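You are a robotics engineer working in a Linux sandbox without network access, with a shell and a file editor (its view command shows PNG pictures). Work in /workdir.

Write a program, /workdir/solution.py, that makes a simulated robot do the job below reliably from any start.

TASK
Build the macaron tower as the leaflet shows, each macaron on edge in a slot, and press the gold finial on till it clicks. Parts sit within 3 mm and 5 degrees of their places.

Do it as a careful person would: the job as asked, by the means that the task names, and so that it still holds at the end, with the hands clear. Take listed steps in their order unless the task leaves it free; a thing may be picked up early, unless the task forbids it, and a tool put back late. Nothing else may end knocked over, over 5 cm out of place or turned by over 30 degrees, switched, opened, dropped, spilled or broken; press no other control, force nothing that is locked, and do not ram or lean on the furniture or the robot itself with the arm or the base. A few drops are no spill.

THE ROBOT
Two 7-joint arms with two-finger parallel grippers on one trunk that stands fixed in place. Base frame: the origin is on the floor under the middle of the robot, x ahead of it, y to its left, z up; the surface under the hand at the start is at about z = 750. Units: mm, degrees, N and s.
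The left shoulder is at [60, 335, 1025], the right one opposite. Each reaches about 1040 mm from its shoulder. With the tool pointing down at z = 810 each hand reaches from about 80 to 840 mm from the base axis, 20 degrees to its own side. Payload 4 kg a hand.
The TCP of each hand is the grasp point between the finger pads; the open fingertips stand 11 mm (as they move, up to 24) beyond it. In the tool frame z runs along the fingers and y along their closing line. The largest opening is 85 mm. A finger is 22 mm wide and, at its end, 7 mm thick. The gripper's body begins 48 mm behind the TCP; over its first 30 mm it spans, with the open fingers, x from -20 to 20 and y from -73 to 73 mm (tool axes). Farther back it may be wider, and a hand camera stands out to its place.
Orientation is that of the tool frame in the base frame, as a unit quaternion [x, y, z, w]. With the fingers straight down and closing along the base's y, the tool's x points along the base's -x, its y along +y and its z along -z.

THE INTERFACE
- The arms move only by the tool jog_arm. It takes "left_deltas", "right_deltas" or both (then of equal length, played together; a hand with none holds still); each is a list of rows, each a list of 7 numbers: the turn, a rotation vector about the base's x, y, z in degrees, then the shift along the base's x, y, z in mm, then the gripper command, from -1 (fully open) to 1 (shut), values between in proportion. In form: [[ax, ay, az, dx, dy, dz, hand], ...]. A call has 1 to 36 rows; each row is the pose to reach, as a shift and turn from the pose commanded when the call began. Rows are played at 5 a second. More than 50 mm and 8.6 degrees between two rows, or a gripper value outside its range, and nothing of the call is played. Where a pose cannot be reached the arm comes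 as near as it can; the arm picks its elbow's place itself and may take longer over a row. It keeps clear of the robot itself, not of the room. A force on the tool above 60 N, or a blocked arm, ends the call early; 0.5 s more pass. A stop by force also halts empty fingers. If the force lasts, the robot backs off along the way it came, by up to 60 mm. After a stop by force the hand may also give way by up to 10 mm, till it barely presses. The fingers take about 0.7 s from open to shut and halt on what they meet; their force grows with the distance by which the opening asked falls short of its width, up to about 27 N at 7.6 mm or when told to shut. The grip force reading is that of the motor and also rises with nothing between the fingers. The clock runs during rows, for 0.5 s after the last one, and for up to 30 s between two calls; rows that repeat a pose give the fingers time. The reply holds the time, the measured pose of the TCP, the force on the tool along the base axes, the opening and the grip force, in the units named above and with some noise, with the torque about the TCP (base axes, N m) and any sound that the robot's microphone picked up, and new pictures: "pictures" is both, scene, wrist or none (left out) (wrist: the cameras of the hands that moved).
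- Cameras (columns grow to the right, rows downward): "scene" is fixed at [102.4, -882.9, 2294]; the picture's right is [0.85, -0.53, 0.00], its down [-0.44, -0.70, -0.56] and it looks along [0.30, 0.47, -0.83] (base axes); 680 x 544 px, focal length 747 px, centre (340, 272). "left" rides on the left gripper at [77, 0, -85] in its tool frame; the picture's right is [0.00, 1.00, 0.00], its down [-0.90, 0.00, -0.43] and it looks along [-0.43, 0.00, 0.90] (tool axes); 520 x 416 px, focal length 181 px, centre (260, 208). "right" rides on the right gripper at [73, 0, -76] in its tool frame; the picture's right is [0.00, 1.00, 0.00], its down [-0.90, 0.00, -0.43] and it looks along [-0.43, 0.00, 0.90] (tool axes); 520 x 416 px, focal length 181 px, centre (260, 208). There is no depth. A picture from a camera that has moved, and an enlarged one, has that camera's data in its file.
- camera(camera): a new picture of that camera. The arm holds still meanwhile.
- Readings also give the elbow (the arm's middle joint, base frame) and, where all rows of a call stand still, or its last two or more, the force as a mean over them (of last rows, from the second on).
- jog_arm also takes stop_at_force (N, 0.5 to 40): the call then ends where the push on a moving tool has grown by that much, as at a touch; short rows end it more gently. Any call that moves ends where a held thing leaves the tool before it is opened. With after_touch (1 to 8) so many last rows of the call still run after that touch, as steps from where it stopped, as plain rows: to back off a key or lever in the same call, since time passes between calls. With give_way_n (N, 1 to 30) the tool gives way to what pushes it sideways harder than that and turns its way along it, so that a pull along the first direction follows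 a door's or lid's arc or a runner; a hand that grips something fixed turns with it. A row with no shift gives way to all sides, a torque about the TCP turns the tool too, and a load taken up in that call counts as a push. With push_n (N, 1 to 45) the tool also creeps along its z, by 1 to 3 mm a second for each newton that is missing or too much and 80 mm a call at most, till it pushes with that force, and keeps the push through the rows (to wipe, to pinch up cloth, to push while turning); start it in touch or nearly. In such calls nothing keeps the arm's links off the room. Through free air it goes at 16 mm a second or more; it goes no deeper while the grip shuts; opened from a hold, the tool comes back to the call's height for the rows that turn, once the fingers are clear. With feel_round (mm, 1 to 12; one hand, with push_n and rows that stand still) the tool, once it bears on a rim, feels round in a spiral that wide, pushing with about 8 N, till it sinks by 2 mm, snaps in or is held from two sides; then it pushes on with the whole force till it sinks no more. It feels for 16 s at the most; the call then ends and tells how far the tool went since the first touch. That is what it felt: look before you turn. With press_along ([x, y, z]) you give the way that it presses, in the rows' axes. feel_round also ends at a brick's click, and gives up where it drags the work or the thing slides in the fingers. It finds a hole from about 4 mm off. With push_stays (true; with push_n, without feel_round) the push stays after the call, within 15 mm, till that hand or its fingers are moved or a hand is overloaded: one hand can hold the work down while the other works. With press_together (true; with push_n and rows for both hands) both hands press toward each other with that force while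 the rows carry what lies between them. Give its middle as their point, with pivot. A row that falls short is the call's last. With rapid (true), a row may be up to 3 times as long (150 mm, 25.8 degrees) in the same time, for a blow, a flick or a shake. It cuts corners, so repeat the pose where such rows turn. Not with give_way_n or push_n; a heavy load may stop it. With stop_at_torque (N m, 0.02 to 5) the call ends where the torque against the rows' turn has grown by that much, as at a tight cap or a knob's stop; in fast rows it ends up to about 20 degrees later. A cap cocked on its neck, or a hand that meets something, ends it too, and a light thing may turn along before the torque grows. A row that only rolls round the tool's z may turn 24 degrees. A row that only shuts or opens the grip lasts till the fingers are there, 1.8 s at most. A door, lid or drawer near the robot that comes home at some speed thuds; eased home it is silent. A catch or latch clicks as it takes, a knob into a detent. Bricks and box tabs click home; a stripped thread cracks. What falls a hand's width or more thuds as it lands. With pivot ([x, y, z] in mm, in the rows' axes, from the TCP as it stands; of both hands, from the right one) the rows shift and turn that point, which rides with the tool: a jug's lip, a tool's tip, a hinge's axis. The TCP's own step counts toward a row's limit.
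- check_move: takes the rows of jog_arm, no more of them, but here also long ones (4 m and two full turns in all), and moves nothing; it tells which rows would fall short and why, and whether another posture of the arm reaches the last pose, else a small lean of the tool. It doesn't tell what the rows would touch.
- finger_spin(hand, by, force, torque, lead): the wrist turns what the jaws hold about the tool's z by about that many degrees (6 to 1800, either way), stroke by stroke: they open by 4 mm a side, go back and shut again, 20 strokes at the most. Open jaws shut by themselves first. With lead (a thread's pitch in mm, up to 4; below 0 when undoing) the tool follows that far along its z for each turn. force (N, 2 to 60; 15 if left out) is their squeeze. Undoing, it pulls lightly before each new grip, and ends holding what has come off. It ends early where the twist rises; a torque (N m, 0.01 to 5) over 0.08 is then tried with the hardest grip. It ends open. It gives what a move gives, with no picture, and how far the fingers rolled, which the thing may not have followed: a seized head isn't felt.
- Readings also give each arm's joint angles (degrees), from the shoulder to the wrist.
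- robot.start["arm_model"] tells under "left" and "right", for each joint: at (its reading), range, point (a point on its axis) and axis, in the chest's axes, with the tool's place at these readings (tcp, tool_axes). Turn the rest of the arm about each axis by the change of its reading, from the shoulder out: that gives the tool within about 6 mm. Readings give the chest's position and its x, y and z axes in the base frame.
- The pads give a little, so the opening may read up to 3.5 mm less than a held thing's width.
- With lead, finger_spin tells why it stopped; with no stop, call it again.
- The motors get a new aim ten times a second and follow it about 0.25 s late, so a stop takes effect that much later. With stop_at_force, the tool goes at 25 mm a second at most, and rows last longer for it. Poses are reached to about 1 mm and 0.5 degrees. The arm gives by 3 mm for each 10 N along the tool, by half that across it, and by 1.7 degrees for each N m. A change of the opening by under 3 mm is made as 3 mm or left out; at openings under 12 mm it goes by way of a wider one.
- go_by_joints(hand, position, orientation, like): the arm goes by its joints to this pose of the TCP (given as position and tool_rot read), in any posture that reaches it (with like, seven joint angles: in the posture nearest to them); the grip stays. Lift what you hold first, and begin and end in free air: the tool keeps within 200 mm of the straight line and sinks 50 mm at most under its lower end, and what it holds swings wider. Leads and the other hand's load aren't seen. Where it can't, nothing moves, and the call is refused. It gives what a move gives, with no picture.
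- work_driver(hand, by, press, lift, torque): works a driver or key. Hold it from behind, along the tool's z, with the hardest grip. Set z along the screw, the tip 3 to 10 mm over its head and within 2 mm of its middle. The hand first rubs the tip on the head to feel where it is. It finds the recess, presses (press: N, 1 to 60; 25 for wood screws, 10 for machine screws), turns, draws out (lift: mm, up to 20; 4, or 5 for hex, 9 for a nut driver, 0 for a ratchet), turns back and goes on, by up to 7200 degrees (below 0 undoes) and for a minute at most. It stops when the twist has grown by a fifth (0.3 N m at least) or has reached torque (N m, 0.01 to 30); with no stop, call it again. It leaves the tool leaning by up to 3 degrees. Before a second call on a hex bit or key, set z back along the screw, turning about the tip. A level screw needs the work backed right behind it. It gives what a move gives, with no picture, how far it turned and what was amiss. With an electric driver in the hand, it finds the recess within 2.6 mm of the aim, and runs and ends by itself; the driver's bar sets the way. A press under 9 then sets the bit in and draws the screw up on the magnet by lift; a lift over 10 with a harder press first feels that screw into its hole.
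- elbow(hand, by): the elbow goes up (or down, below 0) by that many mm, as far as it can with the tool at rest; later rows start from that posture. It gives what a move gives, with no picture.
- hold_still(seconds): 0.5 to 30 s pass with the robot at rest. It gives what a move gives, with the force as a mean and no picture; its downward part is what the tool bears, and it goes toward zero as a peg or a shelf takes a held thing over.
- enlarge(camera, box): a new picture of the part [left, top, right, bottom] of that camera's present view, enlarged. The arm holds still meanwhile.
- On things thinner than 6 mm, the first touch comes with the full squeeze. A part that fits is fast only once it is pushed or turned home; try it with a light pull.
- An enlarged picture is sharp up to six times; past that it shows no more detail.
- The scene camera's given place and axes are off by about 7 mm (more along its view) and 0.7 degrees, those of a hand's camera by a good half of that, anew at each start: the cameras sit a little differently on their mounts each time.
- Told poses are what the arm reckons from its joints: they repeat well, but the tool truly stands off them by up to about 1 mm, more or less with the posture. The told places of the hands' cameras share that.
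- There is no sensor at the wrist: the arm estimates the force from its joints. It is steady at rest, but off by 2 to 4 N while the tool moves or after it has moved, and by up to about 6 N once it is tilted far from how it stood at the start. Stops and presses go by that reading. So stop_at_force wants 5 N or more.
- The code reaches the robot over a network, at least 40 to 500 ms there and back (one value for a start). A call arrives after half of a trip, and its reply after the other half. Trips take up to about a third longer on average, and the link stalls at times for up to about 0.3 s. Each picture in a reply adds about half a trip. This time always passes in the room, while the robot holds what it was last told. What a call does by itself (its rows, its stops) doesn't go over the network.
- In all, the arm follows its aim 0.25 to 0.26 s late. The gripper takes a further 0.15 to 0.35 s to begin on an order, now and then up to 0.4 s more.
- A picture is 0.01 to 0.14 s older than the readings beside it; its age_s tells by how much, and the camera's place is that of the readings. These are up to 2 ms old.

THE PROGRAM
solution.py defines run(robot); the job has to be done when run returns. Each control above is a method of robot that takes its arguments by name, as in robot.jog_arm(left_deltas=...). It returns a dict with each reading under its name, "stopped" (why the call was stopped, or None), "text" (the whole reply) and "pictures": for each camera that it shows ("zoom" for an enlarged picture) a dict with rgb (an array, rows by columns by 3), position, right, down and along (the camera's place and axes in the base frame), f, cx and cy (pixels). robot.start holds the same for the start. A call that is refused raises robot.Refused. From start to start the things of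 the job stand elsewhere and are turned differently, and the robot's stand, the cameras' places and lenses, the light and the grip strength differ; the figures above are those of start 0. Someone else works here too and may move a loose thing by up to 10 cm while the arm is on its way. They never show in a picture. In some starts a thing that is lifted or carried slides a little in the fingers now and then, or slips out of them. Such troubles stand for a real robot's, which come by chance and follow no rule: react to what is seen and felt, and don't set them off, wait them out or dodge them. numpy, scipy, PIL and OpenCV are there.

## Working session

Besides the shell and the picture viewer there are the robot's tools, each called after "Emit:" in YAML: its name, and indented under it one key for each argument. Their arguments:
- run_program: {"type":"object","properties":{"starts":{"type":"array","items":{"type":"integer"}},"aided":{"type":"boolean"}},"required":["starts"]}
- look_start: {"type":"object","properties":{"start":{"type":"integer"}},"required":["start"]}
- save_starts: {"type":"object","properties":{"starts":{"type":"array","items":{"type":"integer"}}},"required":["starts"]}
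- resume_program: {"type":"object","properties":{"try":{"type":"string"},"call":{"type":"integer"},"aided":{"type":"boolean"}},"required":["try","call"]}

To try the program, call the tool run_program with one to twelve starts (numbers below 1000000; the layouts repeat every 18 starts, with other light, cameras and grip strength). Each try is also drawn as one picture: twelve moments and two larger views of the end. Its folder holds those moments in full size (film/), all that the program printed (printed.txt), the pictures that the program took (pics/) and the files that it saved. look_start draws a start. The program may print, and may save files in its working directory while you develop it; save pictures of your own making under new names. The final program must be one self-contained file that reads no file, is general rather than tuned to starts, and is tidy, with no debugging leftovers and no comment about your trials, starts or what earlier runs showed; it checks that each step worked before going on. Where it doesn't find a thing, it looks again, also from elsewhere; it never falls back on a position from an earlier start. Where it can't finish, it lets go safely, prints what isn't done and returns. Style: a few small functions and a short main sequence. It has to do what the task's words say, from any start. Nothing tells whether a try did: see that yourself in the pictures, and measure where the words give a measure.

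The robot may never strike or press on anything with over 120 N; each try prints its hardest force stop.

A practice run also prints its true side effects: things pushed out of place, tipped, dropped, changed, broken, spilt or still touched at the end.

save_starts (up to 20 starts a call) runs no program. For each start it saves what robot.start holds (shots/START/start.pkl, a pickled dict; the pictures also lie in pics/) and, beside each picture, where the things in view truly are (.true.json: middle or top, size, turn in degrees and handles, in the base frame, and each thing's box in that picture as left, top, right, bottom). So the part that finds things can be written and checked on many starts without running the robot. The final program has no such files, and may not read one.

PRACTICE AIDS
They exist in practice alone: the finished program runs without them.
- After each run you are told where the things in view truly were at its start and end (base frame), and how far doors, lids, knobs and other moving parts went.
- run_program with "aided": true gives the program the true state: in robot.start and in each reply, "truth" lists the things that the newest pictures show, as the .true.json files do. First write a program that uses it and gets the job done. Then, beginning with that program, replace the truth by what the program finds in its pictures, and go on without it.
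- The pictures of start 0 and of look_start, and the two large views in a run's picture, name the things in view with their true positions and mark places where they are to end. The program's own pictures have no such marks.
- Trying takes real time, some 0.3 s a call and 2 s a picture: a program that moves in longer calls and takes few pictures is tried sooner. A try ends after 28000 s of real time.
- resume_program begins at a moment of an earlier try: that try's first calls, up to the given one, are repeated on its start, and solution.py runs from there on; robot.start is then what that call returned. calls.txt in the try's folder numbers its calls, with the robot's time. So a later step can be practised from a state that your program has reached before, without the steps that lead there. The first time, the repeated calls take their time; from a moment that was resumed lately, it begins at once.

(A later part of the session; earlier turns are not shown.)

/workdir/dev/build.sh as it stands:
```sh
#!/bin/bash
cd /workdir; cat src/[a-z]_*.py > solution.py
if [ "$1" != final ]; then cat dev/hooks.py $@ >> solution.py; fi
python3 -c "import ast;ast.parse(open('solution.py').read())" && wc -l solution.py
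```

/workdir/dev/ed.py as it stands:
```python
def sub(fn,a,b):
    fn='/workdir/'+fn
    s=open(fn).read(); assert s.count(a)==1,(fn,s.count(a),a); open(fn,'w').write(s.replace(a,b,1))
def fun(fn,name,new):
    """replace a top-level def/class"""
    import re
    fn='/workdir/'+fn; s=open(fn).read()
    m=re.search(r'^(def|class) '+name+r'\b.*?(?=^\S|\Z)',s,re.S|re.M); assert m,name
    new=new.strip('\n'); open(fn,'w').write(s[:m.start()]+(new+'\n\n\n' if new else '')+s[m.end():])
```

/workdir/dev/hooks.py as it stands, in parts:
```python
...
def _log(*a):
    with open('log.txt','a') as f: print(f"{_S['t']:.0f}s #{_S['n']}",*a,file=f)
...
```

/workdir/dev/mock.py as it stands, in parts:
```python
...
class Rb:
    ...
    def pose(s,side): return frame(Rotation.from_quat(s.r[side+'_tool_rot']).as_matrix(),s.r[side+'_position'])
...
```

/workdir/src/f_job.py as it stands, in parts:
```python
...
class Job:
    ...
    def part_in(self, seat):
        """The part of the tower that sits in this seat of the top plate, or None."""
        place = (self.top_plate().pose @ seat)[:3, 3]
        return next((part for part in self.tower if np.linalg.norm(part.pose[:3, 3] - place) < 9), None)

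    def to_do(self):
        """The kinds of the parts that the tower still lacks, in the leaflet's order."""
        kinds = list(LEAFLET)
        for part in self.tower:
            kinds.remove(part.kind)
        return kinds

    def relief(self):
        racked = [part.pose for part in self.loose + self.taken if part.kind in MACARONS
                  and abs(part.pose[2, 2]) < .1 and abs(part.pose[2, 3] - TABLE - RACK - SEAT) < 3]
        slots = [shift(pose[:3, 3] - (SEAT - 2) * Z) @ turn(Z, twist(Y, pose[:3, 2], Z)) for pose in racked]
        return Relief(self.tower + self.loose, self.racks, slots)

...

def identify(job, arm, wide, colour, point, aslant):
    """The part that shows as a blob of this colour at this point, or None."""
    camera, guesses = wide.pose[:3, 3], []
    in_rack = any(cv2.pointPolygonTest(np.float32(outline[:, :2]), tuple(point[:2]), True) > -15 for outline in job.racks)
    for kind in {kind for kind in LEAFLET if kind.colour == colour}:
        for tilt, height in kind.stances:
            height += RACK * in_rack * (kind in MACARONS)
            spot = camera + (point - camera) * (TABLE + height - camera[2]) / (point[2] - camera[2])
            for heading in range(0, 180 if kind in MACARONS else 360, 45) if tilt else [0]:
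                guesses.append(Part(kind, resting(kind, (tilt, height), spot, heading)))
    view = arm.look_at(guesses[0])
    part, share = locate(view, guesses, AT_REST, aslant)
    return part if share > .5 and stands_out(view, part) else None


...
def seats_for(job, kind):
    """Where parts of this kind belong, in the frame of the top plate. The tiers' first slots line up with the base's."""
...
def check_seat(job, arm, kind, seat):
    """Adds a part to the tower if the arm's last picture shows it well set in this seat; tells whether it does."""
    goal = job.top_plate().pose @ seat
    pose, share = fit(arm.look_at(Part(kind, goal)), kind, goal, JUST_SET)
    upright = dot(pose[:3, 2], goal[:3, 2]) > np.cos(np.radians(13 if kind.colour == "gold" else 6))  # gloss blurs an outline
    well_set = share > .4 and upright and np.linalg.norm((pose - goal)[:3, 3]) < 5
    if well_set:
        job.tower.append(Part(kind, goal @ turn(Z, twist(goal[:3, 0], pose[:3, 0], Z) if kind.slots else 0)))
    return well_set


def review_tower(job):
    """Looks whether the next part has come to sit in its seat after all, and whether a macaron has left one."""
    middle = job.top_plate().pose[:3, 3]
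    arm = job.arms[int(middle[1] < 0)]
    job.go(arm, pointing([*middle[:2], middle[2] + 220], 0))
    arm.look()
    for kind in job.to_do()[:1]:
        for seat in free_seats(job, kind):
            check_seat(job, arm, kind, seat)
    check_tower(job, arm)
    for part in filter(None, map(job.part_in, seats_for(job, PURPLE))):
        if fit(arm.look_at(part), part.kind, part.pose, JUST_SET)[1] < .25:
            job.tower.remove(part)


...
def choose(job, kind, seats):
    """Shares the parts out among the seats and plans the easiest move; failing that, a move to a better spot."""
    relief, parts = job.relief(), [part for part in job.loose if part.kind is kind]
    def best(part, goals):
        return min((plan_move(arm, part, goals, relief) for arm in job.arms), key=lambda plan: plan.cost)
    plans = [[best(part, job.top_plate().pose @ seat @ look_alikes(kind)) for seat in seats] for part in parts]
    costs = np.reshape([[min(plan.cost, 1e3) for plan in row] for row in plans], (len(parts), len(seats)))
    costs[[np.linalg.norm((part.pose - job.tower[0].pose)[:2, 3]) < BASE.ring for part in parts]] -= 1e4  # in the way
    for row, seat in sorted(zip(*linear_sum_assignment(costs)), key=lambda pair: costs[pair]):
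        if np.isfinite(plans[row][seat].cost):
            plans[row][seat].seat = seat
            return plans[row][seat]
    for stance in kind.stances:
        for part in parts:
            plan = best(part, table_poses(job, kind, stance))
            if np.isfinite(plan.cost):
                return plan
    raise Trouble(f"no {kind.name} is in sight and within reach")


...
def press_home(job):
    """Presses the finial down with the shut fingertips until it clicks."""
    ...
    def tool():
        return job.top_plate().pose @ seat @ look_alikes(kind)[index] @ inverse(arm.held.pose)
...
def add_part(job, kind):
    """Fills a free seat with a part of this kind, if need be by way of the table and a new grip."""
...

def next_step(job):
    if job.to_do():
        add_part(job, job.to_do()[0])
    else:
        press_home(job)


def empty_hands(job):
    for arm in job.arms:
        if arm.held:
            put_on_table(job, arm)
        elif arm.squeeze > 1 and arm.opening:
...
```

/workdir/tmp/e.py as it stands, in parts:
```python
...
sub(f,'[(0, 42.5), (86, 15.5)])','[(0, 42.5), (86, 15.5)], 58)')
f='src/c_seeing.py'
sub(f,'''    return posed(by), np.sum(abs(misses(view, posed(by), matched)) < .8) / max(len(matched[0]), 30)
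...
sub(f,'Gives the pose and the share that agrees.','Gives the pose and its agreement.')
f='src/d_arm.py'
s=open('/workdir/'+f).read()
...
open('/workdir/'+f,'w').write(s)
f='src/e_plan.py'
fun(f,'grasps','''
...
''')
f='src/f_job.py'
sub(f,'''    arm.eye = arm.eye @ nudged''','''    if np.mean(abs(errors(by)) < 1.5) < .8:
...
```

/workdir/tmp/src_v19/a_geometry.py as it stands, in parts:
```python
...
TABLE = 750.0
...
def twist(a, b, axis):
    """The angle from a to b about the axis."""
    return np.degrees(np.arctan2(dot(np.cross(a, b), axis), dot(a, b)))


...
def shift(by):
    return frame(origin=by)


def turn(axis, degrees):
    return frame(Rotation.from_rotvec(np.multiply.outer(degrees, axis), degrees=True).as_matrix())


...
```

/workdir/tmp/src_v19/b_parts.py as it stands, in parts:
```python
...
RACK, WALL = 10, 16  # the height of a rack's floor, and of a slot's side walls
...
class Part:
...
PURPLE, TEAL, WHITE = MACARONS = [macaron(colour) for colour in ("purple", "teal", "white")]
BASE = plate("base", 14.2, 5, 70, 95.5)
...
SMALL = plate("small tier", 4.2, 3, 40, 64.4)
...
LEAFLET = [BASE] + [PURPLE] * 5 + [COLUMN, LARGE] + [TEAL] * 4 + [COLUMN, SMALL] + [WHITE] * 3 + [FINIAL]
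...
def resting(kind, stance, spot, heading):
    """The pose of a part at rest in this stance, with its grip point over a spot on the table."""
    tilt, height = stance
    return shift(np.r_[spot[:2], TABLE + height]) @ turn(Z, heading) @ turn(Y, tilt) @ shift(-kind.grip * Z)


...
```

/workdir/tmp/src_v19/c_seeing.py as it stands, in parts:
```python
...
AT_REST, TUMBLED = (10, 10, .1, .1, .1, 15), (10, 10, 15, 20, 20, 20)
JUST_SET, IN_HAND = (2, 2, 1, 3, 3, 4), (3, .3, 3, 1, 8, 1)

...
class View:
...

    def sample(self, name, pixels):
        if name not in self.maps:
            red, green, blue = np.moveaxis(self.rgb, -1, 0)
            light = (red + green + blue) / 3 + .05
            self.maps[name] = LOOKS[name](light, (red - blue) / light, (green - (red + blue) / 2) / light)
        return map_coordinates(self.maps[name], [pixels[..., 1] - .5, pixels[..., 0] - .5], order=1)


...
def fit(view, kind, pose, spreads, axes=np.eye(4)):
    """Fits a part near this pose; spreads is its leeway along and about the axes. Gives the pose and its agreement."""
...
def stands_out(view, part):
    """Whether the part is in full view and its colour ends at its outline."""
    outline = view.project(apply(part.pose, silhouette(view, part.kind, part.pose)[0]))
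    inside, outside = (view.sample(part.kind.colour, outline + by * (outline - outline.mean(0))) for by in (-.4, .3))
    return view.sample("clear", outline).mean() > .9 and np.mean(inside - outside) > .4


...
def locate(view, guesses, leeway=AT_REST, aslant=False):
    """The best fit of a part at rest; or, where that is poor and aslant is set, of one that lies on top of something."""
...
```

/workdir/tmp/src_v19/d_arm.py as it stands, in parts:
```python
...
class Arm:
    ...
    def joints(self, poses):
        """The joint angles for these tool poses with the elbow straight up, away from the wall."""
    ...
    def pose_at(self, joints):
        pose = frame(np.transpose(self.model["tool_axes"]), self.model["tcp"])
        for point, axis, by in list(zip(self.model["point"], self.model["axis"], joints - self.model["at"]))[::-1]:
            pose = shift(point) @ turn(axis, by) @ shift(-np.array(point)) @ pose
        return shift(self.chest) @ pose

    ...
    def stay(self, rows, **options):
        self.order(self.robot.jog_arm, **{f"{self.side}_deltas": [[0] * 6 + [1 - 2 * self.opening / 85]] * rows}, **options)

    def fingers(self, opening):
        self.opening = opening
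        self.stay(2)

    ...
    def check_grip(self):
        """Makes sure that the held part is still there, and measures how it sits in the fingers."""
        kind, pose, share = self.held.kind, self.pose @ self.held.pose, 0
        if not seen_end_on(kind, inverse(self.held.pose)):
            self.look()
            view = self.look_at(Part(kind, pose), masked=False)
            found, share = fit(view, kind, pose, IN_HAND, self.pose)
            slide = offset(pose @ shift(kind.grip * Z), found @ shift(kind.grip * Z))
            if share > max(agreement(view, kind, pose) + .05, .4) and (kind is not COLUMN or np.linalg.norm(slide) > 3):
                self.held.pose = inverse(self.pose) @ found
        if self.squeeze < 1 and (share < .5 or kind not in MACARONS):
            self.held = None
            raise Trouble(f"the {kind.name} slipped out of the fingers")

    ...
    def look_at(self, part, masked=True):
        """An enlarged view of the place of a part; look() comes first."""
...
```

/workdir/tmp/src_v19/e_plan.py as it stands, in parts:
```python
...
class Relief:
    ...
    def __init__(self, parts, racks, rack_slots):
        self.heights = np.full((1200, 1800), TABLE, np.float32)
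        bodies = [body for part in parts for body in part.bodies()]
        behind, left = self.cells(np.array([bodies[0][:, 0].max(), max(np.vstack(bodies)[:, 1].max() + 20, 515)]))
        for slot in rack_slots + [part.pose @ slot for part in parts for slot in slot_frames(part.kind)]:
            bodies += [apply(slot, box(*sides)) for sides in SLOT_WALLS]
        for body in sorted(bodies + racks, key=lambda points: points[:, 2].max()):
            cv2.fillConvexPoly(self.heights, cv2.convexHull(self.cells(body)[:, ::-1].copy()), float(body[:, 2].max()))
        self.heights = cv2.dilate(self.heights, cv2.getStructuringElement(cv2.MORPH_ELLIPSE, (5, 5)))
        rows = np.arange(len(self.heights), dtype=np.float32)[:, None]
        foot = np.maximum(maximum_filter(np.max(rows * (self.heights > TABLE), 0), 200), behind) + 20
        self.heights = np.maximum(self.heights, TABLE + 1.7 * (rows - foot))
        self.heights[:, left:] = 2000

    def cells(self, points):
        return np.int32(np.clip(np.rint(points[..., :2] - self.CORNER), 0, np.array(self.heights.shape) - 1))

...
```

```bash
cd /workdir && python3 - <<'E'
import sys; sys.path.insert(0,'dev')
from ed import *
sub('src/c_seeing.py',"JUST_SET, IN_HAND = (2, 2, 1, 3, 3, 4), (3, .3, 3, 1, 8, 1)","JUST_SET, IN_HAND, BY_THE_PEG = (2, 2, 1, 3, 3, 4), (3, .3, 3, 1, 8, 1), (3, .3, 3, 3, 8, 10)")
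sub('src/d_arm.py',"fit(view, kind, pose, IN_HAND, self.pose)","fit(view, kind, pose, BY_THE_PEG if kind.slots else IN_HAND, self.pose)")
sub('src/e_plan.py','''        for body in sorted(bodies + racks, key=lambda points: points[:, 2].max()):
            cv2.fillConvexPoly(self.heights, cv2.convexHull(self.cells(body)[:, ::-1].copy()), float(body[:, 2].max()))
''','''        layers = [(top, body[body[:, 2] > top - 5.1]) for body in bodies + racks
                  for top in np.arange(body[:, 2].max(), body[:, 2].min() - .1, -5)]
        for top, points in sorted(layers, key=lambda layer: layer[0]):
            cv2.fillConvexPoly(self.heights, cv2.convexHull(self.cells(points)[:, ::-1].copy()), top)
''')
fun('src/f_job.py','identify','''
def floor_under(job, kind, view, point):
    """How high above the table a part stands that shows at this point: on a plate of the tower, in a rack, or not at all."""
    for plate in [part for part in job.tower if part.kind.slots][::-1]:
        if np.linalg.norm(view.behind(point, plate.pose[2, 3] + 15)[:2] - plate.pose[:2, 3]) < plate.kind.ring - 5:
            return plate.pose[2, 3] - TABLE
    in_rack = any(cv2.pointPolygonTest(np.float32(outline[:, :2]), tuple(point[:2]), True) > -15 for outline in job.racks)
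    return RACK if in_rack and kind in MACARONS else 0


def identify(job, arm, wide, colour, point, aslant):
    """The part that shows as a blob of this colour at this point, or None."""
    guesses = []
    for kind in {kind for kind in LEAFLET if kind.colour == colour}:
        for tilt, height in kind.stances:
            height += floor_under(job, kind, wide, point)
            for heading in range(0, 180 if kind in MACARONS else 360, 45) if tilt else [0]:
                guesses.append(Part(kind, resting(kind, (tilt, height), wide.behind(point, TABLE + height), heading)))
    view = arm.look_at(guesses[0])
    part, share = locate(view, guesses, AT_REST, aslant)
    return part if share > .5 and stands_out(view, part) else None
''')
sub('src/c_seeing.py','''    def sample(self, name, pixels):''','''    def behind(self, point, height):
        """Where the line of sight through a point comes to this height."""
        camera = self.pose[:3, 3]
        return camera + (point - camera) * (height - camera[2]) / (point[2] - camera[2])

    def sample(self, name, pixels):''')
sub('src/f_job.py',"well_set = share > .4 and","well_set = share > .48 and")
sub('src/f_job.py','''    for part in filter(None, map(job.part_in, seats_for(job, PURPLE))):
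        if fit(arm.look_at(part), part.kind, part.pose, JUST_SET)[1] < .25:
            job.tower.remove(part)
''','''    for seat in seats_for(job, PURPLE):
        part = job.part_in(seat)
        if part:
            job.tower.remove(part)
            check_seat(job, arm, part.kind, seat)
''')
sub('src/f_job.py','''    relief, parts = job.relief(), [part for part in job.loose if part.kind is kind]
''','''    relief, parts = job.relief(), [part for part in job.loose if part.kind is kind]
    in_the_way = [part for part in parts if np.linalg.norm((part.pose - job.tower[0].pose)[:2, 3]) < BASE.ring]
    parts = in_the_way or parts
''')
sub('src/f_job.py','''    costs[[np.linalg.norm((part.pose - job.tower[0].pose)[:2, 3]) < BASE.ring for part in parts]] -= 1e4  # in the way
''','')
fun('src/f_job.py','next_step','''
def next_step(job):
    last = job.tower[-1]
    tries = sum(part.kind is last.kind for part in job.taken)
    if last.kind.slots and abs(twist(job.tower[0].pose[:3, 0], last.pose[:3, 0], Z)) > 1.5 + tries:
        job.loose.append(job.tower.pop())  # a tier that sits askew is set once more
    if job.to_do():
        add_part(job, job.to_do()[0])
    else:
        press_home(job)
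''')
E
dev/build.sh;  dev/mockall.sh | tr '\n' ';'; grep CHOOSE tmp/m0/log.txt | cut -c1-140 | sed -n '1,8p'
```

```text
1174 solution.py
1 calls 600 picks 18 troubles 0 ;3 calls 620 picks 19 troubles 0 ;5 calls 600 picks 18 troubles 0 ;7 calls 622 picks 19 troubles 0 ;9 calls 598 picks 18 troubles 0 ;11 calls 608 picks 18 troubles 0 ;13 calls 630 picks 19 troubles 0 ;15 calls 605 picks 18 troubles 0 ;17 calls 623 picks 19 troubles 0 ;0 calls 625 picks 19 troubles 0 ;2 calls 625 picks 19 troubles 0 ;4 calls 626 picks 19 troubles 0 ;6 calls 602 picks 18 troubles 0 ;8 calls 623 picks 19 troubles 0 ;10 calls 610 picks 18 troubles 0 ;12 calls 603 picks 18 troubles 0 ;14 calls 621 picks 19 troubles 0 ;16 calls 597 picks 18 troubles 0 ;0s #6 CHOOSE purple macaron left cost 1.37 seat 4 at [583. 277. 780.] lean 0 camz 0.00 head 2 width 26 depth 1.3 cpu 0.7
0s #40 CHOOSE purple macaron right cost 1.40 seat 1 at [ 577. -154.  780.] lean 0 camz 0.00 head -12 width 26 depth 1.3 cpu 0.5
0s #74 CHOOSE purple macaron left cost 1.47 seat 1 at [509. 274. 780.] lean 0 camz 0.00 head 2 width 26 depth 1.3 cpu 0.2
0s #108 CHOOSE purple macaron left cost 1.48 seat 1 at [504. 390. 780.] lean 0 camz 0.00 head 2 width 26 depth 1.3 cpu 0.1
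0s #141 CHOOSE purple macaron right cost 1.60 seat 0 at [ 661. -113.  780.] lean 0 camz 0.00 head -12 width 26 depth 1.3 cpu 0.1
0s #175 CHOOSE column left cost 0.21 seat 0 at [549. 517. 776.] lean 15 camz -0.26 head -51 width 26 depth 10.0 cpu 0.2
0s #206 CHOOSE large tier left cost 0.43 seat 0 at [796.  486.  787.2] lean 15 camz 0.26 head 33 width 15 depth 9.2 cpu 0.1
0s #236 CHOOSE teal macaron left cost 1.38 seat 2 at [578. 393. 780.] lean 0 camz 0.00 head 2 width 26 depth 1.3 cpu 0.4
```

```bash
cd /workdir && cat > dev/drop.py <<'E'

# ======== induced drops (practice only) ========
_D={'rng':None,'n':0,'skew':set()}
_swing=Arm.swing
def _swing2(self,pose,splits=2):
    if _D['rng'] is None: _D['rng']=np.random.default_rng(int(abs(self.robot.start['left_position'][0]*10)))
    if self.held and splits==2 and self.held.kind not in MACARONS and _D['n']<3 and _D['rng'].random()<.45:
        _D['n']+=1
        f=_D['rng'].choice([0,.3,.5,.7,.85,1.]); q=self.joints(self.pose)*(1-f)+self.joints(pose)*f
        if f: _swing(self,self.pose_at(q),1)
        _log('DROP',self.held.kind.name,f,self.pose[:3,3]); held,o=self.held,self.opening; self.held=None
        self.fingers(self.gap+5); self.fingers(o); self.held=held
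        self.stay(1)
    _swing(self,pose,splits)
Arm.swing=_swing2
_lower3=lower
def lower(arm,tool,*a):
    if arm.held and arm.held.kind is SMALL and a and SMALL not in _D['skew']:
        _D['skew'].add(SMALL); c=(tool@arm.held.pose)[:3,3]; tool=shift(c)@turn(Z,5)@shift(-c)@tool; _log('DROP skew')
    return _lower3(arm,tool,*a)
E
dev/build.sh dev/drop.py; cp -r src tmp/src_v20
```

```text
1194 solution.py
```

Emit:
run_program:
  starts: [36,37,39,41,44,46,48,51]
  aided: true

```text
start 36: the program ran to its end; ended at 2296 s after 2520 calls; force stops 0; side effects: tw white3 on the floor; picture: runs/034_start36/film.png
truly, at the start (base frame, mm): tower base middle [640.0, -13.0, 773.0], turned -80.0 degrees; tower column middle [435.0, 233.0, 776.0], turned -134.0 degrees; large tier middle [768.0, 252.0, 768.0], turned -90.0 degrees; tower column middle [521.0, -397.0, 776.0], turned -154.0 degrees; small tier middle [753.0, -338.0, 768.0], turned -76.0 degrees; purple macaron middle [559.0, 274.0, 780.0], turned 3.0 degrees; purple macaron middle [483.0, -258.0, 780.0], turned 11.0 degrees; purple macaron middle [639.0, 162.0, 780.0], turned 3.0 degrees; purple macaron middle [545.0, -187.0, 780.0], turned 11.0 degrees; purple macaron middle [565.0, 158.0, 780.0], turned 3.0 degrees; teal macaron middle [556.0, -244.0, 780.0], turned 11.0 degrees; teal macaron middle [562.0, 216.0, 780.0], turned 3.0 degrees; teal macaron middle [633.0, 278.0, 780.0], turned 3.0 degrees; teal macaron middle [494.0, -315.0, 780.0], turned 11.0 degrees; white macaron middle [473.0, -201.0, 780.0], turned 11.0 degrees; white macaron middle [636.0, 220.0, 780.0], turned 3.0 degrees
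truly, at the end (base frame, mm): tower base middle [640.0, -13.0, 773.0], turned -80.0 degrees; tower column middle [640.0, -14.0, 874.0], turned -52.0 degrees; large tier middle [640.0, -14.0, 842.0], turned -79.0 degrees; tower column middle [640.0, -14.0, 810.0], turned -126.0 degrees; small tier middle [640.0, -13.0, 906.0], turned -14.0 degrees; purple macaron middle [607.0, 48.0, 784.0], turned -62.0 degrees; purple macaron middle [701.0, -44.0, 784.0], turned -26.0 degrees; purple macaron middle [630.0, -81.0, 784.0], turned 82.0 degrees; purple macaron middle [570.0, -26.0, 784.0], turned 10.0 degrees; teal macaron middle [588.0, -24.0, 848.0], turned 11.0 degrees; teal macaron middle [629.0, 37.0, 848.0], turned -79.0 degrees; teal macaron middle [650.0, -66.0, 848.0], turned -79.0 degrees; teal macaron middle [692.0, -4.0, 848.0], turned 11.0 degrees; white macaron middle [654.0, 28.0, 912.0], turned -107.0 degrees; tower finial middle [616.0, -430.0, 765.0], turned 15.0 degrees; macaron rack middle [520.0, -251.0, 763.0], turned -79.0 degrees
Stopped: no white macaron is in sight and within r

start 37: the program ran to its end; ended at 1310 s after 1112 calls; force stops 0; side effects: tw column2 on the floor; picture: runs/034_start37/film.png
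truly, at the start (base frame, mm): tower base middle [510.0, -61.0, 773.0], turned -98.0 degrees; tower column middle [471.0, 127.0, 776.0], turned -66.0 degrees; large tier middle [834.0, 288.0, 768.0], turned 123.0 degrees; tower column middle [409.0, -442.0, 776.0], turned 105.0 degrees; small tier middle [745.0, -240.0, 768.0], turned 100.0 degrees; purple macaron middle [551.0, 210.0, 780.0], turned 9.0 degrees; purple macaron middle [481.0, -307.0, 780.0], turned 20.0 degrees; purple macaron middle [641.0, 107.0, 780.0], turned 9.0 degrees; purple macaron middle [531.0, -227.0, 780.0], turned 20.0 degrees; purple macaron middle [568.0, 96.0, 780.0], turned 9.0 degrees; teal macaron middle [550.0, -281.0, 780.0], turned 20.0 degrees; teal macaron middle [560.0, 153.0, 780.0], turned 9.0 degrees; teal macaron middle [624.0, 221.0, 780.0], turned 9.0 degrees; teal macaron middle [501.0, -361.0, 780.0], turned 20.0 degrees; white macaron middle [461.0, -252.0, 780.0], turned 20.0 degrees; white macaron middle [633.0, 164.0, 780.0], turned 9.0 degrees
truly, at the end (base frame, mm): tower base middle [510.0, -61.0, 773.0], turned -98.0 degrees; large tier middle [511.0, -61.0, 842.0], turned -10.0 degrees; small tier middle [745.0, -240.0, 768.0], turned 100.0 degrees; purple macaron middle [498.0, 8.0, 784.0], turned -80.0 degrees; purple macaron middle [559.0, -109.0, 784.0], turned -43.0 degrees; purple macaron middle [479.0, -125.0, 784.0], turned 64.0 degrees; purple macaron middle [440.0, -51.0, 784.0], turned -9.0 degrees; teal macaron middle [501.0, -113.0, 848.0], turned 80.0 degrees; teal macaron middle [457.0, -51.0, 848.0], turned -11.0 degrees; teal macaron middle [521.0, -8.0, 848.0], turned -100.0 degrees; teal macaron middle [565.0, -71.0, 848.0],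 turned -9.0 degrees; white macaron middle [461.0, -253.0, 780.0], turned 20.0 degrees; white macaron middle [633.0, 164.0, 780.0], turned 9.0 degrees; white macaron middle [570.0, -337.0, 780.0], turned 20.0 degrees; tower finial middle [682.0, -529.0, 765.0], turned 18.0 degrees; macaron rack middle [516.0, -295.0, 763.0], turned -70.0 degrees
Stopped: no column is in sight and within reach. N

start 39: the program ran to its end; ended at 1536 s after 1088 calls; force stops 0; side effects: none; picture: runs/034_start39/film.png
truly, at the start (base frame, mm): tower base middle [625.0, -61.0, 773.0], turned 93.0 degrees; tower column middle [508.0, 101.0, 776.0], turned 44.0 degrees; large tier middle [876.0, 292.0, 768.0], turned -11.0 degrees; tower column middle [502.0, -448.0, 776.0], turned -142.0 degrees; small tier middle [684.0, -271.0, 768.0], turned 75.0 degrees; purple macaron middle [598.0, 213.0, 780.0], turned -3.0 degrees; purple macaron middle [456.0, -290.0, 780.0], turned 4.0 degrees; purple macaron middle [667.0, 93.0, 780.0], turned -3.0 degrees; purple macaron middle [526.0, -227.0, 780.0], turned 4.0 degrees; purple macaron middle [593.0, 97.0, 780.0], turned -3.0 degrees; teal macaron middle [530.0, -285.0, 780.0], turned 4.0 degrees; teal macaron middle [595.0, 155.0, 780.0], turned -3.0 degrees; teal macaron middle [672.0, 209.0, 780.0], turned -3.0 degrees; teal macaron middle [461.0, -348.0, 780.0], turned 4.0 degrees; white macaron middle [452.0, -232.0, 780.0], turned 4.0 degrees; white macaron middle [669.0, 151.0, 780.0], turned -3.0 degrees
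truly, at the end (base frame, mm): tower base middle [625.0, -61.0, 773.0], turned 93.0 degrees; tower column middle [625.0, -61.0, 874.0], turned 0.0 degrees; large tier middle [625.0, -61.0, 842.0], turned -122.0 degrees; small tier middle [580.0, -227.0, 769.0], turned -176.0 degrees; purple macaron middle [567.0, -23.0, 784.0], turned -33.0 degrees; purple macaron middle [642.0, 6.0, 784.0], turned -105.0 degrees; purple macaron middle [571.0, -106.0, 784.0], turned 40.0 degrees; teal macaron middle [597.0, -106.0, 848.0], turned 58.0 degrees; teal macaron middle [670.0, -89.0, 848.0], turned -32.0 degrees; teal macaron middle [581.0, -33.0, 848.0], turned -32.0 degrees; teal macaron middle [654.0, -17.0, 848.0], turned 58.0 degrees; white macaron middle [452.0, -233.0, 780.0], turned 4.0 degrees; white macaron middle [669.0, 152.0, 780.0], turned -3.0 degrees; white macaron middle [534.0, -343.0, 780.0], turned 4.0 degrees; tower finial middle [593.0, -481.0, 765.0], turned -7.0 degrees; macaron rack middle [493.0, -288.0, 763.0], turned -86.0 degrees
Stopped: no small tier is in sight and within reac

start 41: the program ran to its end; ended at 1216 s after 1039 calls; force stops 0; side effects: none; picture: runs/034_start41/film.png
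truly, at the start (base frame, mm): tower base middle [649.0, 0.0, 773.0], turned -86.0 degrees; tower column middle [478.0, 115.0, 776.0], turned 92.0 degrees; large tier middle [807.0, 357.0, 768.0], turned 156.0 degrees; tower column middle [727.0, -179.0, 776.0], turned -166.0 degrees; small tier middle [774.0, -359.0, 768.0], turned 1.0 degrees; purple macaron middle [569.0, 290.0, 780.0], turned -10.0 degrees; purple macaron middle [464.0, -243.0, 780.0], turned 18.0 degrees; purple macaron middle [621.0, 163.0, 780.0], turned -10.0 degrees; purple macaron middle [516.0, -165.0, 780.0], turned 18.0 degrees; purple macaron middle [548.0, 176.0, 780.0], turned -10.0 degrees; teal macaron middle [534.0, -221.0, 780.0], turned 18.0 degrees; teal macaron middle [558.0, 233.0, 780.0], turned -10.0 degrees; teal macaron middle [642.0, 277.0, 780.0], turned -10.0 degrees; teal macaron middle [481.0, -298.0, 780.0], turned 18.0 degrees; white macaron middle [446.0, -188.0, 780.0], turned 18.0 degrees; white macaron middle [631.0, 220.0, 780.0], turned -10.0 degrees
truly, at the end (base frame, mm): tower base middle [649.0, 0.0, 773.0], turned -86.0 degrees; large tier middle [649.0, 0.0, 842.0], turned -175.0 degrees; small tier middle [650.0, 0.0, 906.0], turned 35.0 degrees; purple macaron middle [707.0, -37.0, 784.0], turned -32.0 degrees; purple macaron middle [631.0, -68.0, 784.0], turned 76.0 degrees; purple macaron middle [581.0, -5.0, 784.0], turned 3.0 degrees; teal macaron middle [597.0, -6.0, 848.0], turned 6.0 degrees; teal macaron middle [702.0, 5.0, 848.0], turned 5.0 degrees; teal macaron middle [654.0, -53.0, 848.0], turned 95.0 degrees; white macaron middle [612.0, -4.0, 912.0], turned 5.0 degrees; white macaron middle [674.0, -34.0, 912.0], turned -55.0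 degrees; white macaron middle [667.0, 35.0, 912.0], turned 65.0 degrees; tower finial middle [650.0, 0.0, 941.0], turned -91.0 degrees; macaron rack middle [499.0, -233.0, 763.0], turned -72.0 degrees; macaron rack middle [595.0, 227.0, 763.0], turned -100.0 degrees
The tower is built.

start 44: the program ran to its end; ended at 1198 s after 913 calls; force stops 0; side effects: none; picture: runs/034_start44/film.png
truly, at the start (base frame, mm): tower base middle [701.0, 37.0, 773.0], turned 82.0 degrees; tower column middle [410.0, 263.0, 776.0], turned -82.0 degrees; large tier middle [586.0, 476.0, 768.0], turned 12.0 degrees; tower column middle [592.0, -204.0, 776.0], turned -41.0 degrees; small tier middle [884.0, -275.0, 768.0], turned 98.0 degrees; purple macaron middle [536.0, 310.0, 780.0], turned 13.0 degrees; purple macaron middle [453.0, -69.0, 780.0], turned 9.0 degrees; purple macaron middle [635.0, 214.0, 780.0], turned 13.0 degrees; purple macaron middle [517.0, 0.0, 780.0], turned 9.0 degrees; purple macaron middle [563.0, 197.0, 780.0], turned 13.0 degrees; teal macaron middle [526.0, -58.0, 780.0], turned 9.0 degrees; teal macaron middle [550.0, 254.0, 780.0], turned 13.0 degrees; teal macaron middle [608.0, 327.0, 780.0], turned 13.0 degrees; teal macaron middle [462.0, -127.0, 780.0], turned 9.0 degrees; white macaron middle [444.0, -12.0, 780.0], turned 9.0 degrees; white macaron middle [622.0, 271.0, 780.0], turned 13.0 degrees
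truly, at the end (base frame, mm): tower base middle [701.0, 37.0, 773.0], turned 82.0 degrees; tower column middle [705.0, 37.0, 812.0], turned 17.0 degrees; large tier middle [713.0, 37.0, 845.0], turned -151.0 degrees; tower column middle [727.0, 35.0, 876.0], turned -84.0 degrees; small tier middle [743.0, 33.0, 904.0], turned 176.0 degrees; purple macaron middle [770.0, 27.0, 784.0], turned -8.0 degrees; purple macaron middle [733.0, 101.0, 784.0], turned 64.0 degrees; purple macaron middle [712.0, -31.0, 784.0], turned -80.0 degrees; purple macaron middle [641.0, 5.0, 784.0], turned 28.0 degrees; purple macaron middle [652.0, 85.0, 784.0], turned -44.0 degrees; teal macaron middle [762.0, 61.0, 835.0], turned 25.0 degrees; teal macaron middle [693.0, 84.0, 860.0], turned -64.0 degrees; teal macaron middle [738.0, -11.0, 841.0], turned -58.0 degrees; teal macaron middle [671.0, 12.0, 865.0], turned 29.0 degrees; white macaron middle [776.0, 11.0, 891.0], turned -32.0 degrees; white macaron middle [750.0, 74.0, 909.0], turned -83.0 degrees
Stopped: the tower is not where it was. Not done:

start 46: the program ran to its end; ended at 939 s after 851 calls; force stops 0; side effects: none; picture: runs/034_start46/film.png
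truly, at the start (base frame, mm): tower base middle [722.0, 45.0, 773.0], turned -94.0 degrees; tower column middle [639.0, 414.0, 776.0], turned 11.0 degrees; large tier middle [834.0, 386.0, 768.0], turned -86.0 degrees; tower column middle [592.0, -365.0, 776.0], turned -100.0 degrees; small tier middle [850.0, -330.0, 768.0], turned -143.0 degrees; purple macaron middle [554.0, 308.0, 780.0], turned 15.0 degrees; purple macaron middle [554.0, -213.0, 780.0], turned -3.0 degrees; purple macaron middle [655.0, 215.0, 780.0], turned 15.0 degrees; purple macaron middle [630.0, -159.0, 780.0], turned -3.0 degrees; purple macaron middle [584.0, 196.0, 780.0], turned 15.0 degrees; teal macaron middle [628.0, -217.0, 780.0], turned -3.0 degrees; teal macaron middle [569.0, 252.0, 780.0], turned 15.0 degrees; teal macaron middle [625.0, 327.0, 780.0], turned 15.0 degrees; teal macaron middle [551.0, -271.0, 780.0], turned -3.0 degrees; white macaron middle [556.0, -155.0, 780.0], turned -3.0 degrees; white macaron middle [640.0, 271.0, 780.0], turned 15.0 degrees
truly, at the end (base frame, mm): tower base middle [778.0, -21.0, 773.0], turned -100.0 degrees; tower column middle [639.0, 414.0, 776.0], turned 11.0 degrees; large tier middle [666.0, 101.0, 776.0], turned -97.0 degrees; tower column middle [777.0, -21.0, 811.0], turned -124.0 degrees; small tier middle [850.0, -330.0, 768.0], turned -143.0 degrees; purple macaron middle [708.0, -9.0, 784.0], turned -10.0 degrees; purple macaron middle [745.0, -84.0, 784.0], turned 63.0 degrees; purple macaron middle [768.0, 47.0, 784.0], turned -82.0 degrees; purple macaron middle [842.0, 9.0, 784.0], turned 26.0 degrees; purple macaron middle [828.0, -73.0, 784.0], turned -46.0 degrees; teal macaron middle [628.0, -217.0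, 780.0], turned -3.0 degrees; teal macaron middle [568.0, 253.0, 780.0], turned 15.0 degrees; teal macaron middle [625.0, 328.0, 780.0], turned 15.0 degrees; teal macaron middle [551.0, -271.0, 780.0], turned -3.0 degrees; white macaron middle [556.0, -155.0, 780.0], turned -3.0 degrees; white macaron middle [640.0, 272.0, 780.0], turned 15.0 degrees
Stopped: the large tier is not where it was. Not d

start 48: the program ran to its end; ended at 758 s after 884 calls; force stops 0; side effects: none; picture: runs/034_start48/film.png
truly, at the start (base frame, mm): tower base middle [662.0, -8.0, 773.0], turned 102.0 degrees; tower column middle [707.0, 394.0, 776.0], turned -32.0 degrees; large tier middle [858.0, 271.0, 768.0], turned -84.0 degrees; tower column middle [599.0, -386.0, 776.0], turned 95.0 degrees; small tier middle [853.0, -297.0, 768.0], turned -86.0 degrees; purple macaron middle [627.0, 272.0, 780.0], turned 2.0 degrees; purple macaron middle [612.0, -234.0, 780.0], turned -1.0 degrees; purple macaron middle [706.0, 160.0, 780.0], turned 2.0 degrees; purple macaron middle [687.0, -177.0, 780.0], turned -1.0 degrees; purple macaron middle [632.0, 156.0, 780.0], turned 2.0 degrees; teal macaron middle [686.0, -235.0, 780.0], turned -1.0 degrees; teal macaron middle [630.0, 214.0, 780.0], turned 2.0 degrees; teal macaron middle [701.0, 275.0, 780.0], turned 2.0 degrees; teal macaron middle [612.0, -292.0, 780.0], turned -1.0 degrees; white macaron middle [613.0, -176.0, 780.0], turned -1.0 degrees; white macaron middle [703.0, 218.0, 780.0], turned 2.0 degrees
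truly, at the end (base frame, mm): tower base middle [662.0, -8.0, 773.0], turned 102.0 degrees; tower column middle [680.0, 115.0, 763.0], turned -98.0 degrees; large tier middle [566.0, 94.0, 796.0], turned -107.0 degrees; tower column middle [662.0, -8.0, 811.0], turned -180.0 degrees; small tier middle [853.0, -297.0, 768.0], turned -86.0 degrees; purple macaron middle [668.0, 61.0, 784.0], turned -95.0 degrees; purple macaron middle [615.0, -60.0, 784.0], turned 48.0 degrees; purple macaron middle [599.0, 19.0, 784.0], turned -24.0 degrees; purple macaron middle [729.0, 8.0, 784.0], turned 12.0 degrees; purple macaron middle [696.0, -68.0, 784.0], turned -60.0 degrees; teal macaron middle [686.0, -235.0, 780.0], turned -1.0 degrees; teal macaron middle [630.0, 214.0, 780.0], turned 2.0 degrees; teal macaron middle [701.0, 275.0, 780.0], turned 2.0 degrees; teal macaron middle [612.0, -292.0, 780.0], turned -1.0 degrees; white macaron middle [613.0, -176.0, 780.0], turned -1.0 degrees; white macaron middle [703.0, 217.0, 780.0], turned 2.0 degrees
Stopped: the large tier is not where it was. Not d

start 51: the program ran to its end; ended at 1531 s after 1280 calls; force stops 0; side effects: none; picture: runs/034_start51/film.png
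truly, at the start (base frame, mm): tower base middle [604.0, -4.0, 773.0], turned -89.0 degrees; tower column middle [627.0, 381.0, 776.0], turned 87.0 degrees; large tier middle [779.0, 303.0, 768.0], turned -4.0 degrees; tower column middle [679.0, -404.0, 776.0], turned 68.0 degrees; small tier middle [823.0, -389.0, 768.0], turned -87.0 degrees; purple macaron middle [518.0, 301.0, 780.0], turned -11.0 degrees; purple macaron middle [495.0, -233.0, 780.0], turned -4.0 degrees; purple macaron middle [569.0, 173.0, 780.0], turned -11.0 degrees; purple macaron middle [573.0, -181.0, 780.0], turned -4.0 degrees; purple macaron middle [497.0, 187.0, 780.0], turned -11.0 degrees; teal macaron middle [569.0, -239.0, 780.0], turned -4.0 degrees; teal macaron middle [507.0, 244.0, 780.0], turned -11.0 degrees; teal macaron middle [591.0, 287.0, 780.0], turned -11.0 degrees; teal macaron middle [491.0, -291.0, 780.0], turned -4.0 degrees; white macaron middle [499.0, -175.0, 780.0], turned -4.0 degrees; white macaron middle [580.0, 230.0, 780.0], turned -11.0 degrees
truly, at the end (base frame, mm): tower base middle [657.0, -13.0, 773.0], turned -90.0 degrees; large tier middle [658.0, -13.0, 842.0], turned 0.0 degrees; small tier middle [659.0, -13.0, 906.0], turned -88.0 degrees; purple macaron middle [588.0, -14.0, 784.0], turned 2.0 degrees; purple macaron middle [635.0, -81.0, 784.0], turned 71.0 degrees; purple macaron middle [713.0, -53.0, 784.0], turned -36.0 degrees; teal macaron middle [605.0, -13.0, 848.0], turned 0.0 degrees; teal macaron middle [658.0, -66.0, 848.0], turned 90.0 degrees; white macaron middle [678.0, 24.0, 912.0], turned 62.0 degrees; white macaron middle [680.0, -45.0, 912.0], turned -59.0 degrees; white macaron middle [620.0, -13.0, 912.0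], turned 2.0 degrees; tower finial middle [659.0, -13.0, 941.0], turned -132.0 degrees; macaron rack middle [532.0, -236.0, 763.0], turned -94.0 degrees; macaron rack middle [544.0, 237.0, 763.0], turned -101.0 degrees
The tower is built.
```

```bash
cd /workdir && ls && wc -l src/*.py && cat src/a_geometry.py src/b_parts.py
```

```text
dev
pics
runs
shots
solution.py
src
start0
tmp
   80 src/a_geometry.py
   88 src/b_parts.py
  206 src/c_seeing.py
  166 src/d_arm.py
  105 src/e_plan.py
  442 src/f_job.py
 1087 total
"""Builds the macaron tower, guided by the hand cameras. Units: mm, degrees, N. Poses are 4 x 4 matrices."""
from dataclasses import dataclass, replace

import cv2
import numpy as np
from scipy.ndimage import map_coordinates, maximum_filter
from scipy.optimize import linear_sum_assignment
from scipy.spatial.transform import Rotation

X, Y, Z = np.eye(3)
TABLE = 750.0
AREA = (220, 1010), (-660, 660)  # where on the table to look for parts


class Trouble(Exception):
    """A step did not come off."""


# ---------------------------------------------------------------- geometry

def unit(v):
    return v / (np.linalg.norm(v, axis=-1, keepdims=True) + 1e-9)


def dot(a, b):
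    return np.sum(a * b, axis=-1)


def twist(a, b, axis):
    """The angle from a to b about the axis."""
    return np.degrees(np.arctan2(dot(np.cross(a, b), axis), dot(a, b)))


def frame(axes=np.eye(3), origin=np.zeros(3)):
    pose = np.zeros(np.broadcast_shapes(np.shape(axes)[:-2], np.shape(origin)[:-1]) + (4, 4))
    pose[..., :3, :3], pose[..., :3, 3], pose[..., 3, 3] = axes, origin, 1
    return pose


def shift(by):
    return frame(origin=by)


def turn(axis, degrees):
    return frame(Rotation.from_rotvec(np.multiply.outer(degrees, axis), degrees=True).as_matrix())


def nudged(pose, by):
    """The pose shifted by by[:3] and turned about its own origin by by[3:], both along the outer axes."""
    return frame(Rotation.from_rotvec(by[3:], degrees=True).as_matrix() @ pose[:3, :3], pose[:3, 3] + by[:3])


def offset(start, end):
    """The nudge that takes one pose to the other."""
    return np.r_[end[:3, 3] - start[:3, 3], Rotation.from_matrix(end[:3, :3] @ start[:3, :3].T).as_rotvec(degrees=True)]


def apply(pose, points):
    return points @ pose[:3, :3].T + pose[:3, 3]


def circle(radius, height, count=48):
    angles = np.linspace(0, 2 * np.pi, count, endpoint=False)
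    return np.c_[radius * np.cos(angles), radius * np.sin(angles), np.full(count, height)]


def solid(*profile):
    """Points on a convex body of revolution, from its (radius, height) profile."""
    return np.vstack([circle(radius, height) for radius, height in profile])


def box(xs, ys, zs, spacing=np.inf):
    """A grid of points that fills a box; by default its corners."""
    ticks = [np.linspace(a, b, 2 + int(abs(b - a) / spacing)) for a, b in (xs, ys, zs)]
    return np.stack(np.meshgrid(*ticks), -1).reshape(-1, 3)


inverse = np.linalg.inv


# ---------------------------------------------------------------- the parts

HUB, PEG, STOREY = 20, 13, 64  # over a plate's face: its hub, the peg on that, and the next plate
SEAT, THICKNESS = 20, 26  # a macaron's radius and thickness
RACK, WALL = 10, 16  # the height of a rack's floor, and of a slot's side walls
SLOT_WALLS = [sides for way in (1, -1) for sides in [((-14, 14), (15 * way, 18.5 * way), (0, WALL)), ((18 * way, 21 * way), (-14, 14), (0, 12))]]


@dataclass(eq=False)
class Kind:
    name: str
    colour: str
    solids: list  # convex pieces about the part's z
    grip: float  # where on that axis the fingers take it
    width: float  # its diameter there
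    stances: list  # ways to rest on the table, the handiest first: (tilt of its axis, height of its grip point)
    length: float = 0  # from end to end
    drop: float = 0  # how far it may fall into its place
    slots: tuple = ()  # plates only: what each slot holds, their distance from the middle, and the gold ring's radius
    slot_radius: float = 0
    ring: float = 0


@dataclass(eq=False)
class Part:
    kind: Kind
    pose: np.ndarray

    def bodies(self):
        return [apply(self.pose, body) for body in self.kind.solids]

    def grip_point(self):
        return apply(self.pose, self.kind.grip * Z)


def macaron(colour):
    shell = [(20.4, 3), (20.4, 5.5), (19.8, 8), (17.7, 10.5), (12, 12.7), (5, 13.5)]
    body = solid(*shell, *[(radius, -height) for radius, height in shell])
    return Kind(f"{colour} macaron", colour, [body], 0, 2 * SEAT, [(90, SEAT), (0, THICKNESS / 2)], THICKNESS, drop=4)


def plate(name, foot, slots, slot_radius, ring):
    """A plate's origin is the middle of its face, and its x points at a slot."""
    solids = [solid((ring + 1.5, -4), (ring + 1.5, 0)), solid((15, 0), (15, HUB)), solid((7.5, HUB), (7.5, HUB + PEG))]
    return Kind(name, "ring", solids, HUB + PEG, 15, [(0, foot + HUB + PEG)], slots=(None,) * slots, slot_radius=slot_radius, ring=ring)


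PURPLE, TEAL, WHITE = MACARONS = [macaron(colour) for colour in ("purple", "teal", "white")]
BASE = plate("base", 14.2, 5, 70, 95.5)
LARGE = plate("large tier", 4.2, 4, 55, 79.5)
SMALL = plate("small tier", 4.2, 3, 40, 64.4)
COLUMN = Kind("column", "gold", [solid((12.4, 0), (12.4, 40)), solid((7.3, 40), (7.3, 51), (5.8, 53))],
              26, 26, [(0, 26), (90, 13)], 53)
BALL = solid(*[(15.5 * np.cos(angle), 42.5 + 15.5 * np.sin(angle)) for angle in np.linspace(-1.5, 1.5, 15)])
FINIAL = Kind("finial", "gold", [solid((12.5, 0), (12.5, 18.5), (11.5, 19.5)), solid((7, 19.5), (6.5, 30)), BALL],
              42.5, 31, [(0, 42.5), (86, 15.5)], 58)
LEAFLET = [BASE] + [PURPLE] * 5 + [COLUMN, LARGE] + [TEAL] * 4 + [COLUMN, SMALL] + [WHITE] * 3 + [FINIAL]


def slot_frames(kind):
    return turn(Z, np.linspace(0, 360, len(kind.slots), endpoint=False)) @ shift(kind.slot_radius * X)


def resting(kind, stance, spot, heading):
    """The pose of a part at rest in this stance, with its grip point over a spot on the table."""
    tilt, height = stance
    return shift(np.r_[spot[:2], TABLE + height]) @ turn(Z, heading) @ turn(Y, tilt) @ shift(-kind.grip * Z)


def look_alikes(kind):
    """The turns after which a part looks the same."""
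    spins = turn(Z, np.linspace(0, 360, len(kind.slots) or 72, endpoint=False))
    return np.r_[spins, spins @ turn(X, 180)] if kind in MACARONS else spins


def finger_tip(gap):
    """How far the fingertips stand beyond the TCP."""
    return 24 - 13 * max(0, (gap - 15) / 70) ** 2


def hand_boxes(gap, opened):
    """Boxes in the tool frame that the hand fills between two openings: six for the fingers, then body, camera and wrist."""
    tip, near, far = finger_tip(gap), gap / 2, opened / 2
    finger = [(11, far + 7.5, tip - 12, tip), (11.5, far + 14, tip - 38, tip - 12), (20, far + 34, -75, tip - 38)]
    boxes = [((-x, x), (side * near, side * y), (z0, z1)) for x, y, z0, z1 in finger for side in (1, -1)]
    return boxes + [((-62, 45), (-60, 60), (-130, -62)), ((50, 108), (-25, 25), (-130, -68)), ((-52, 90), (-55, 55), (-200, -130))]
```

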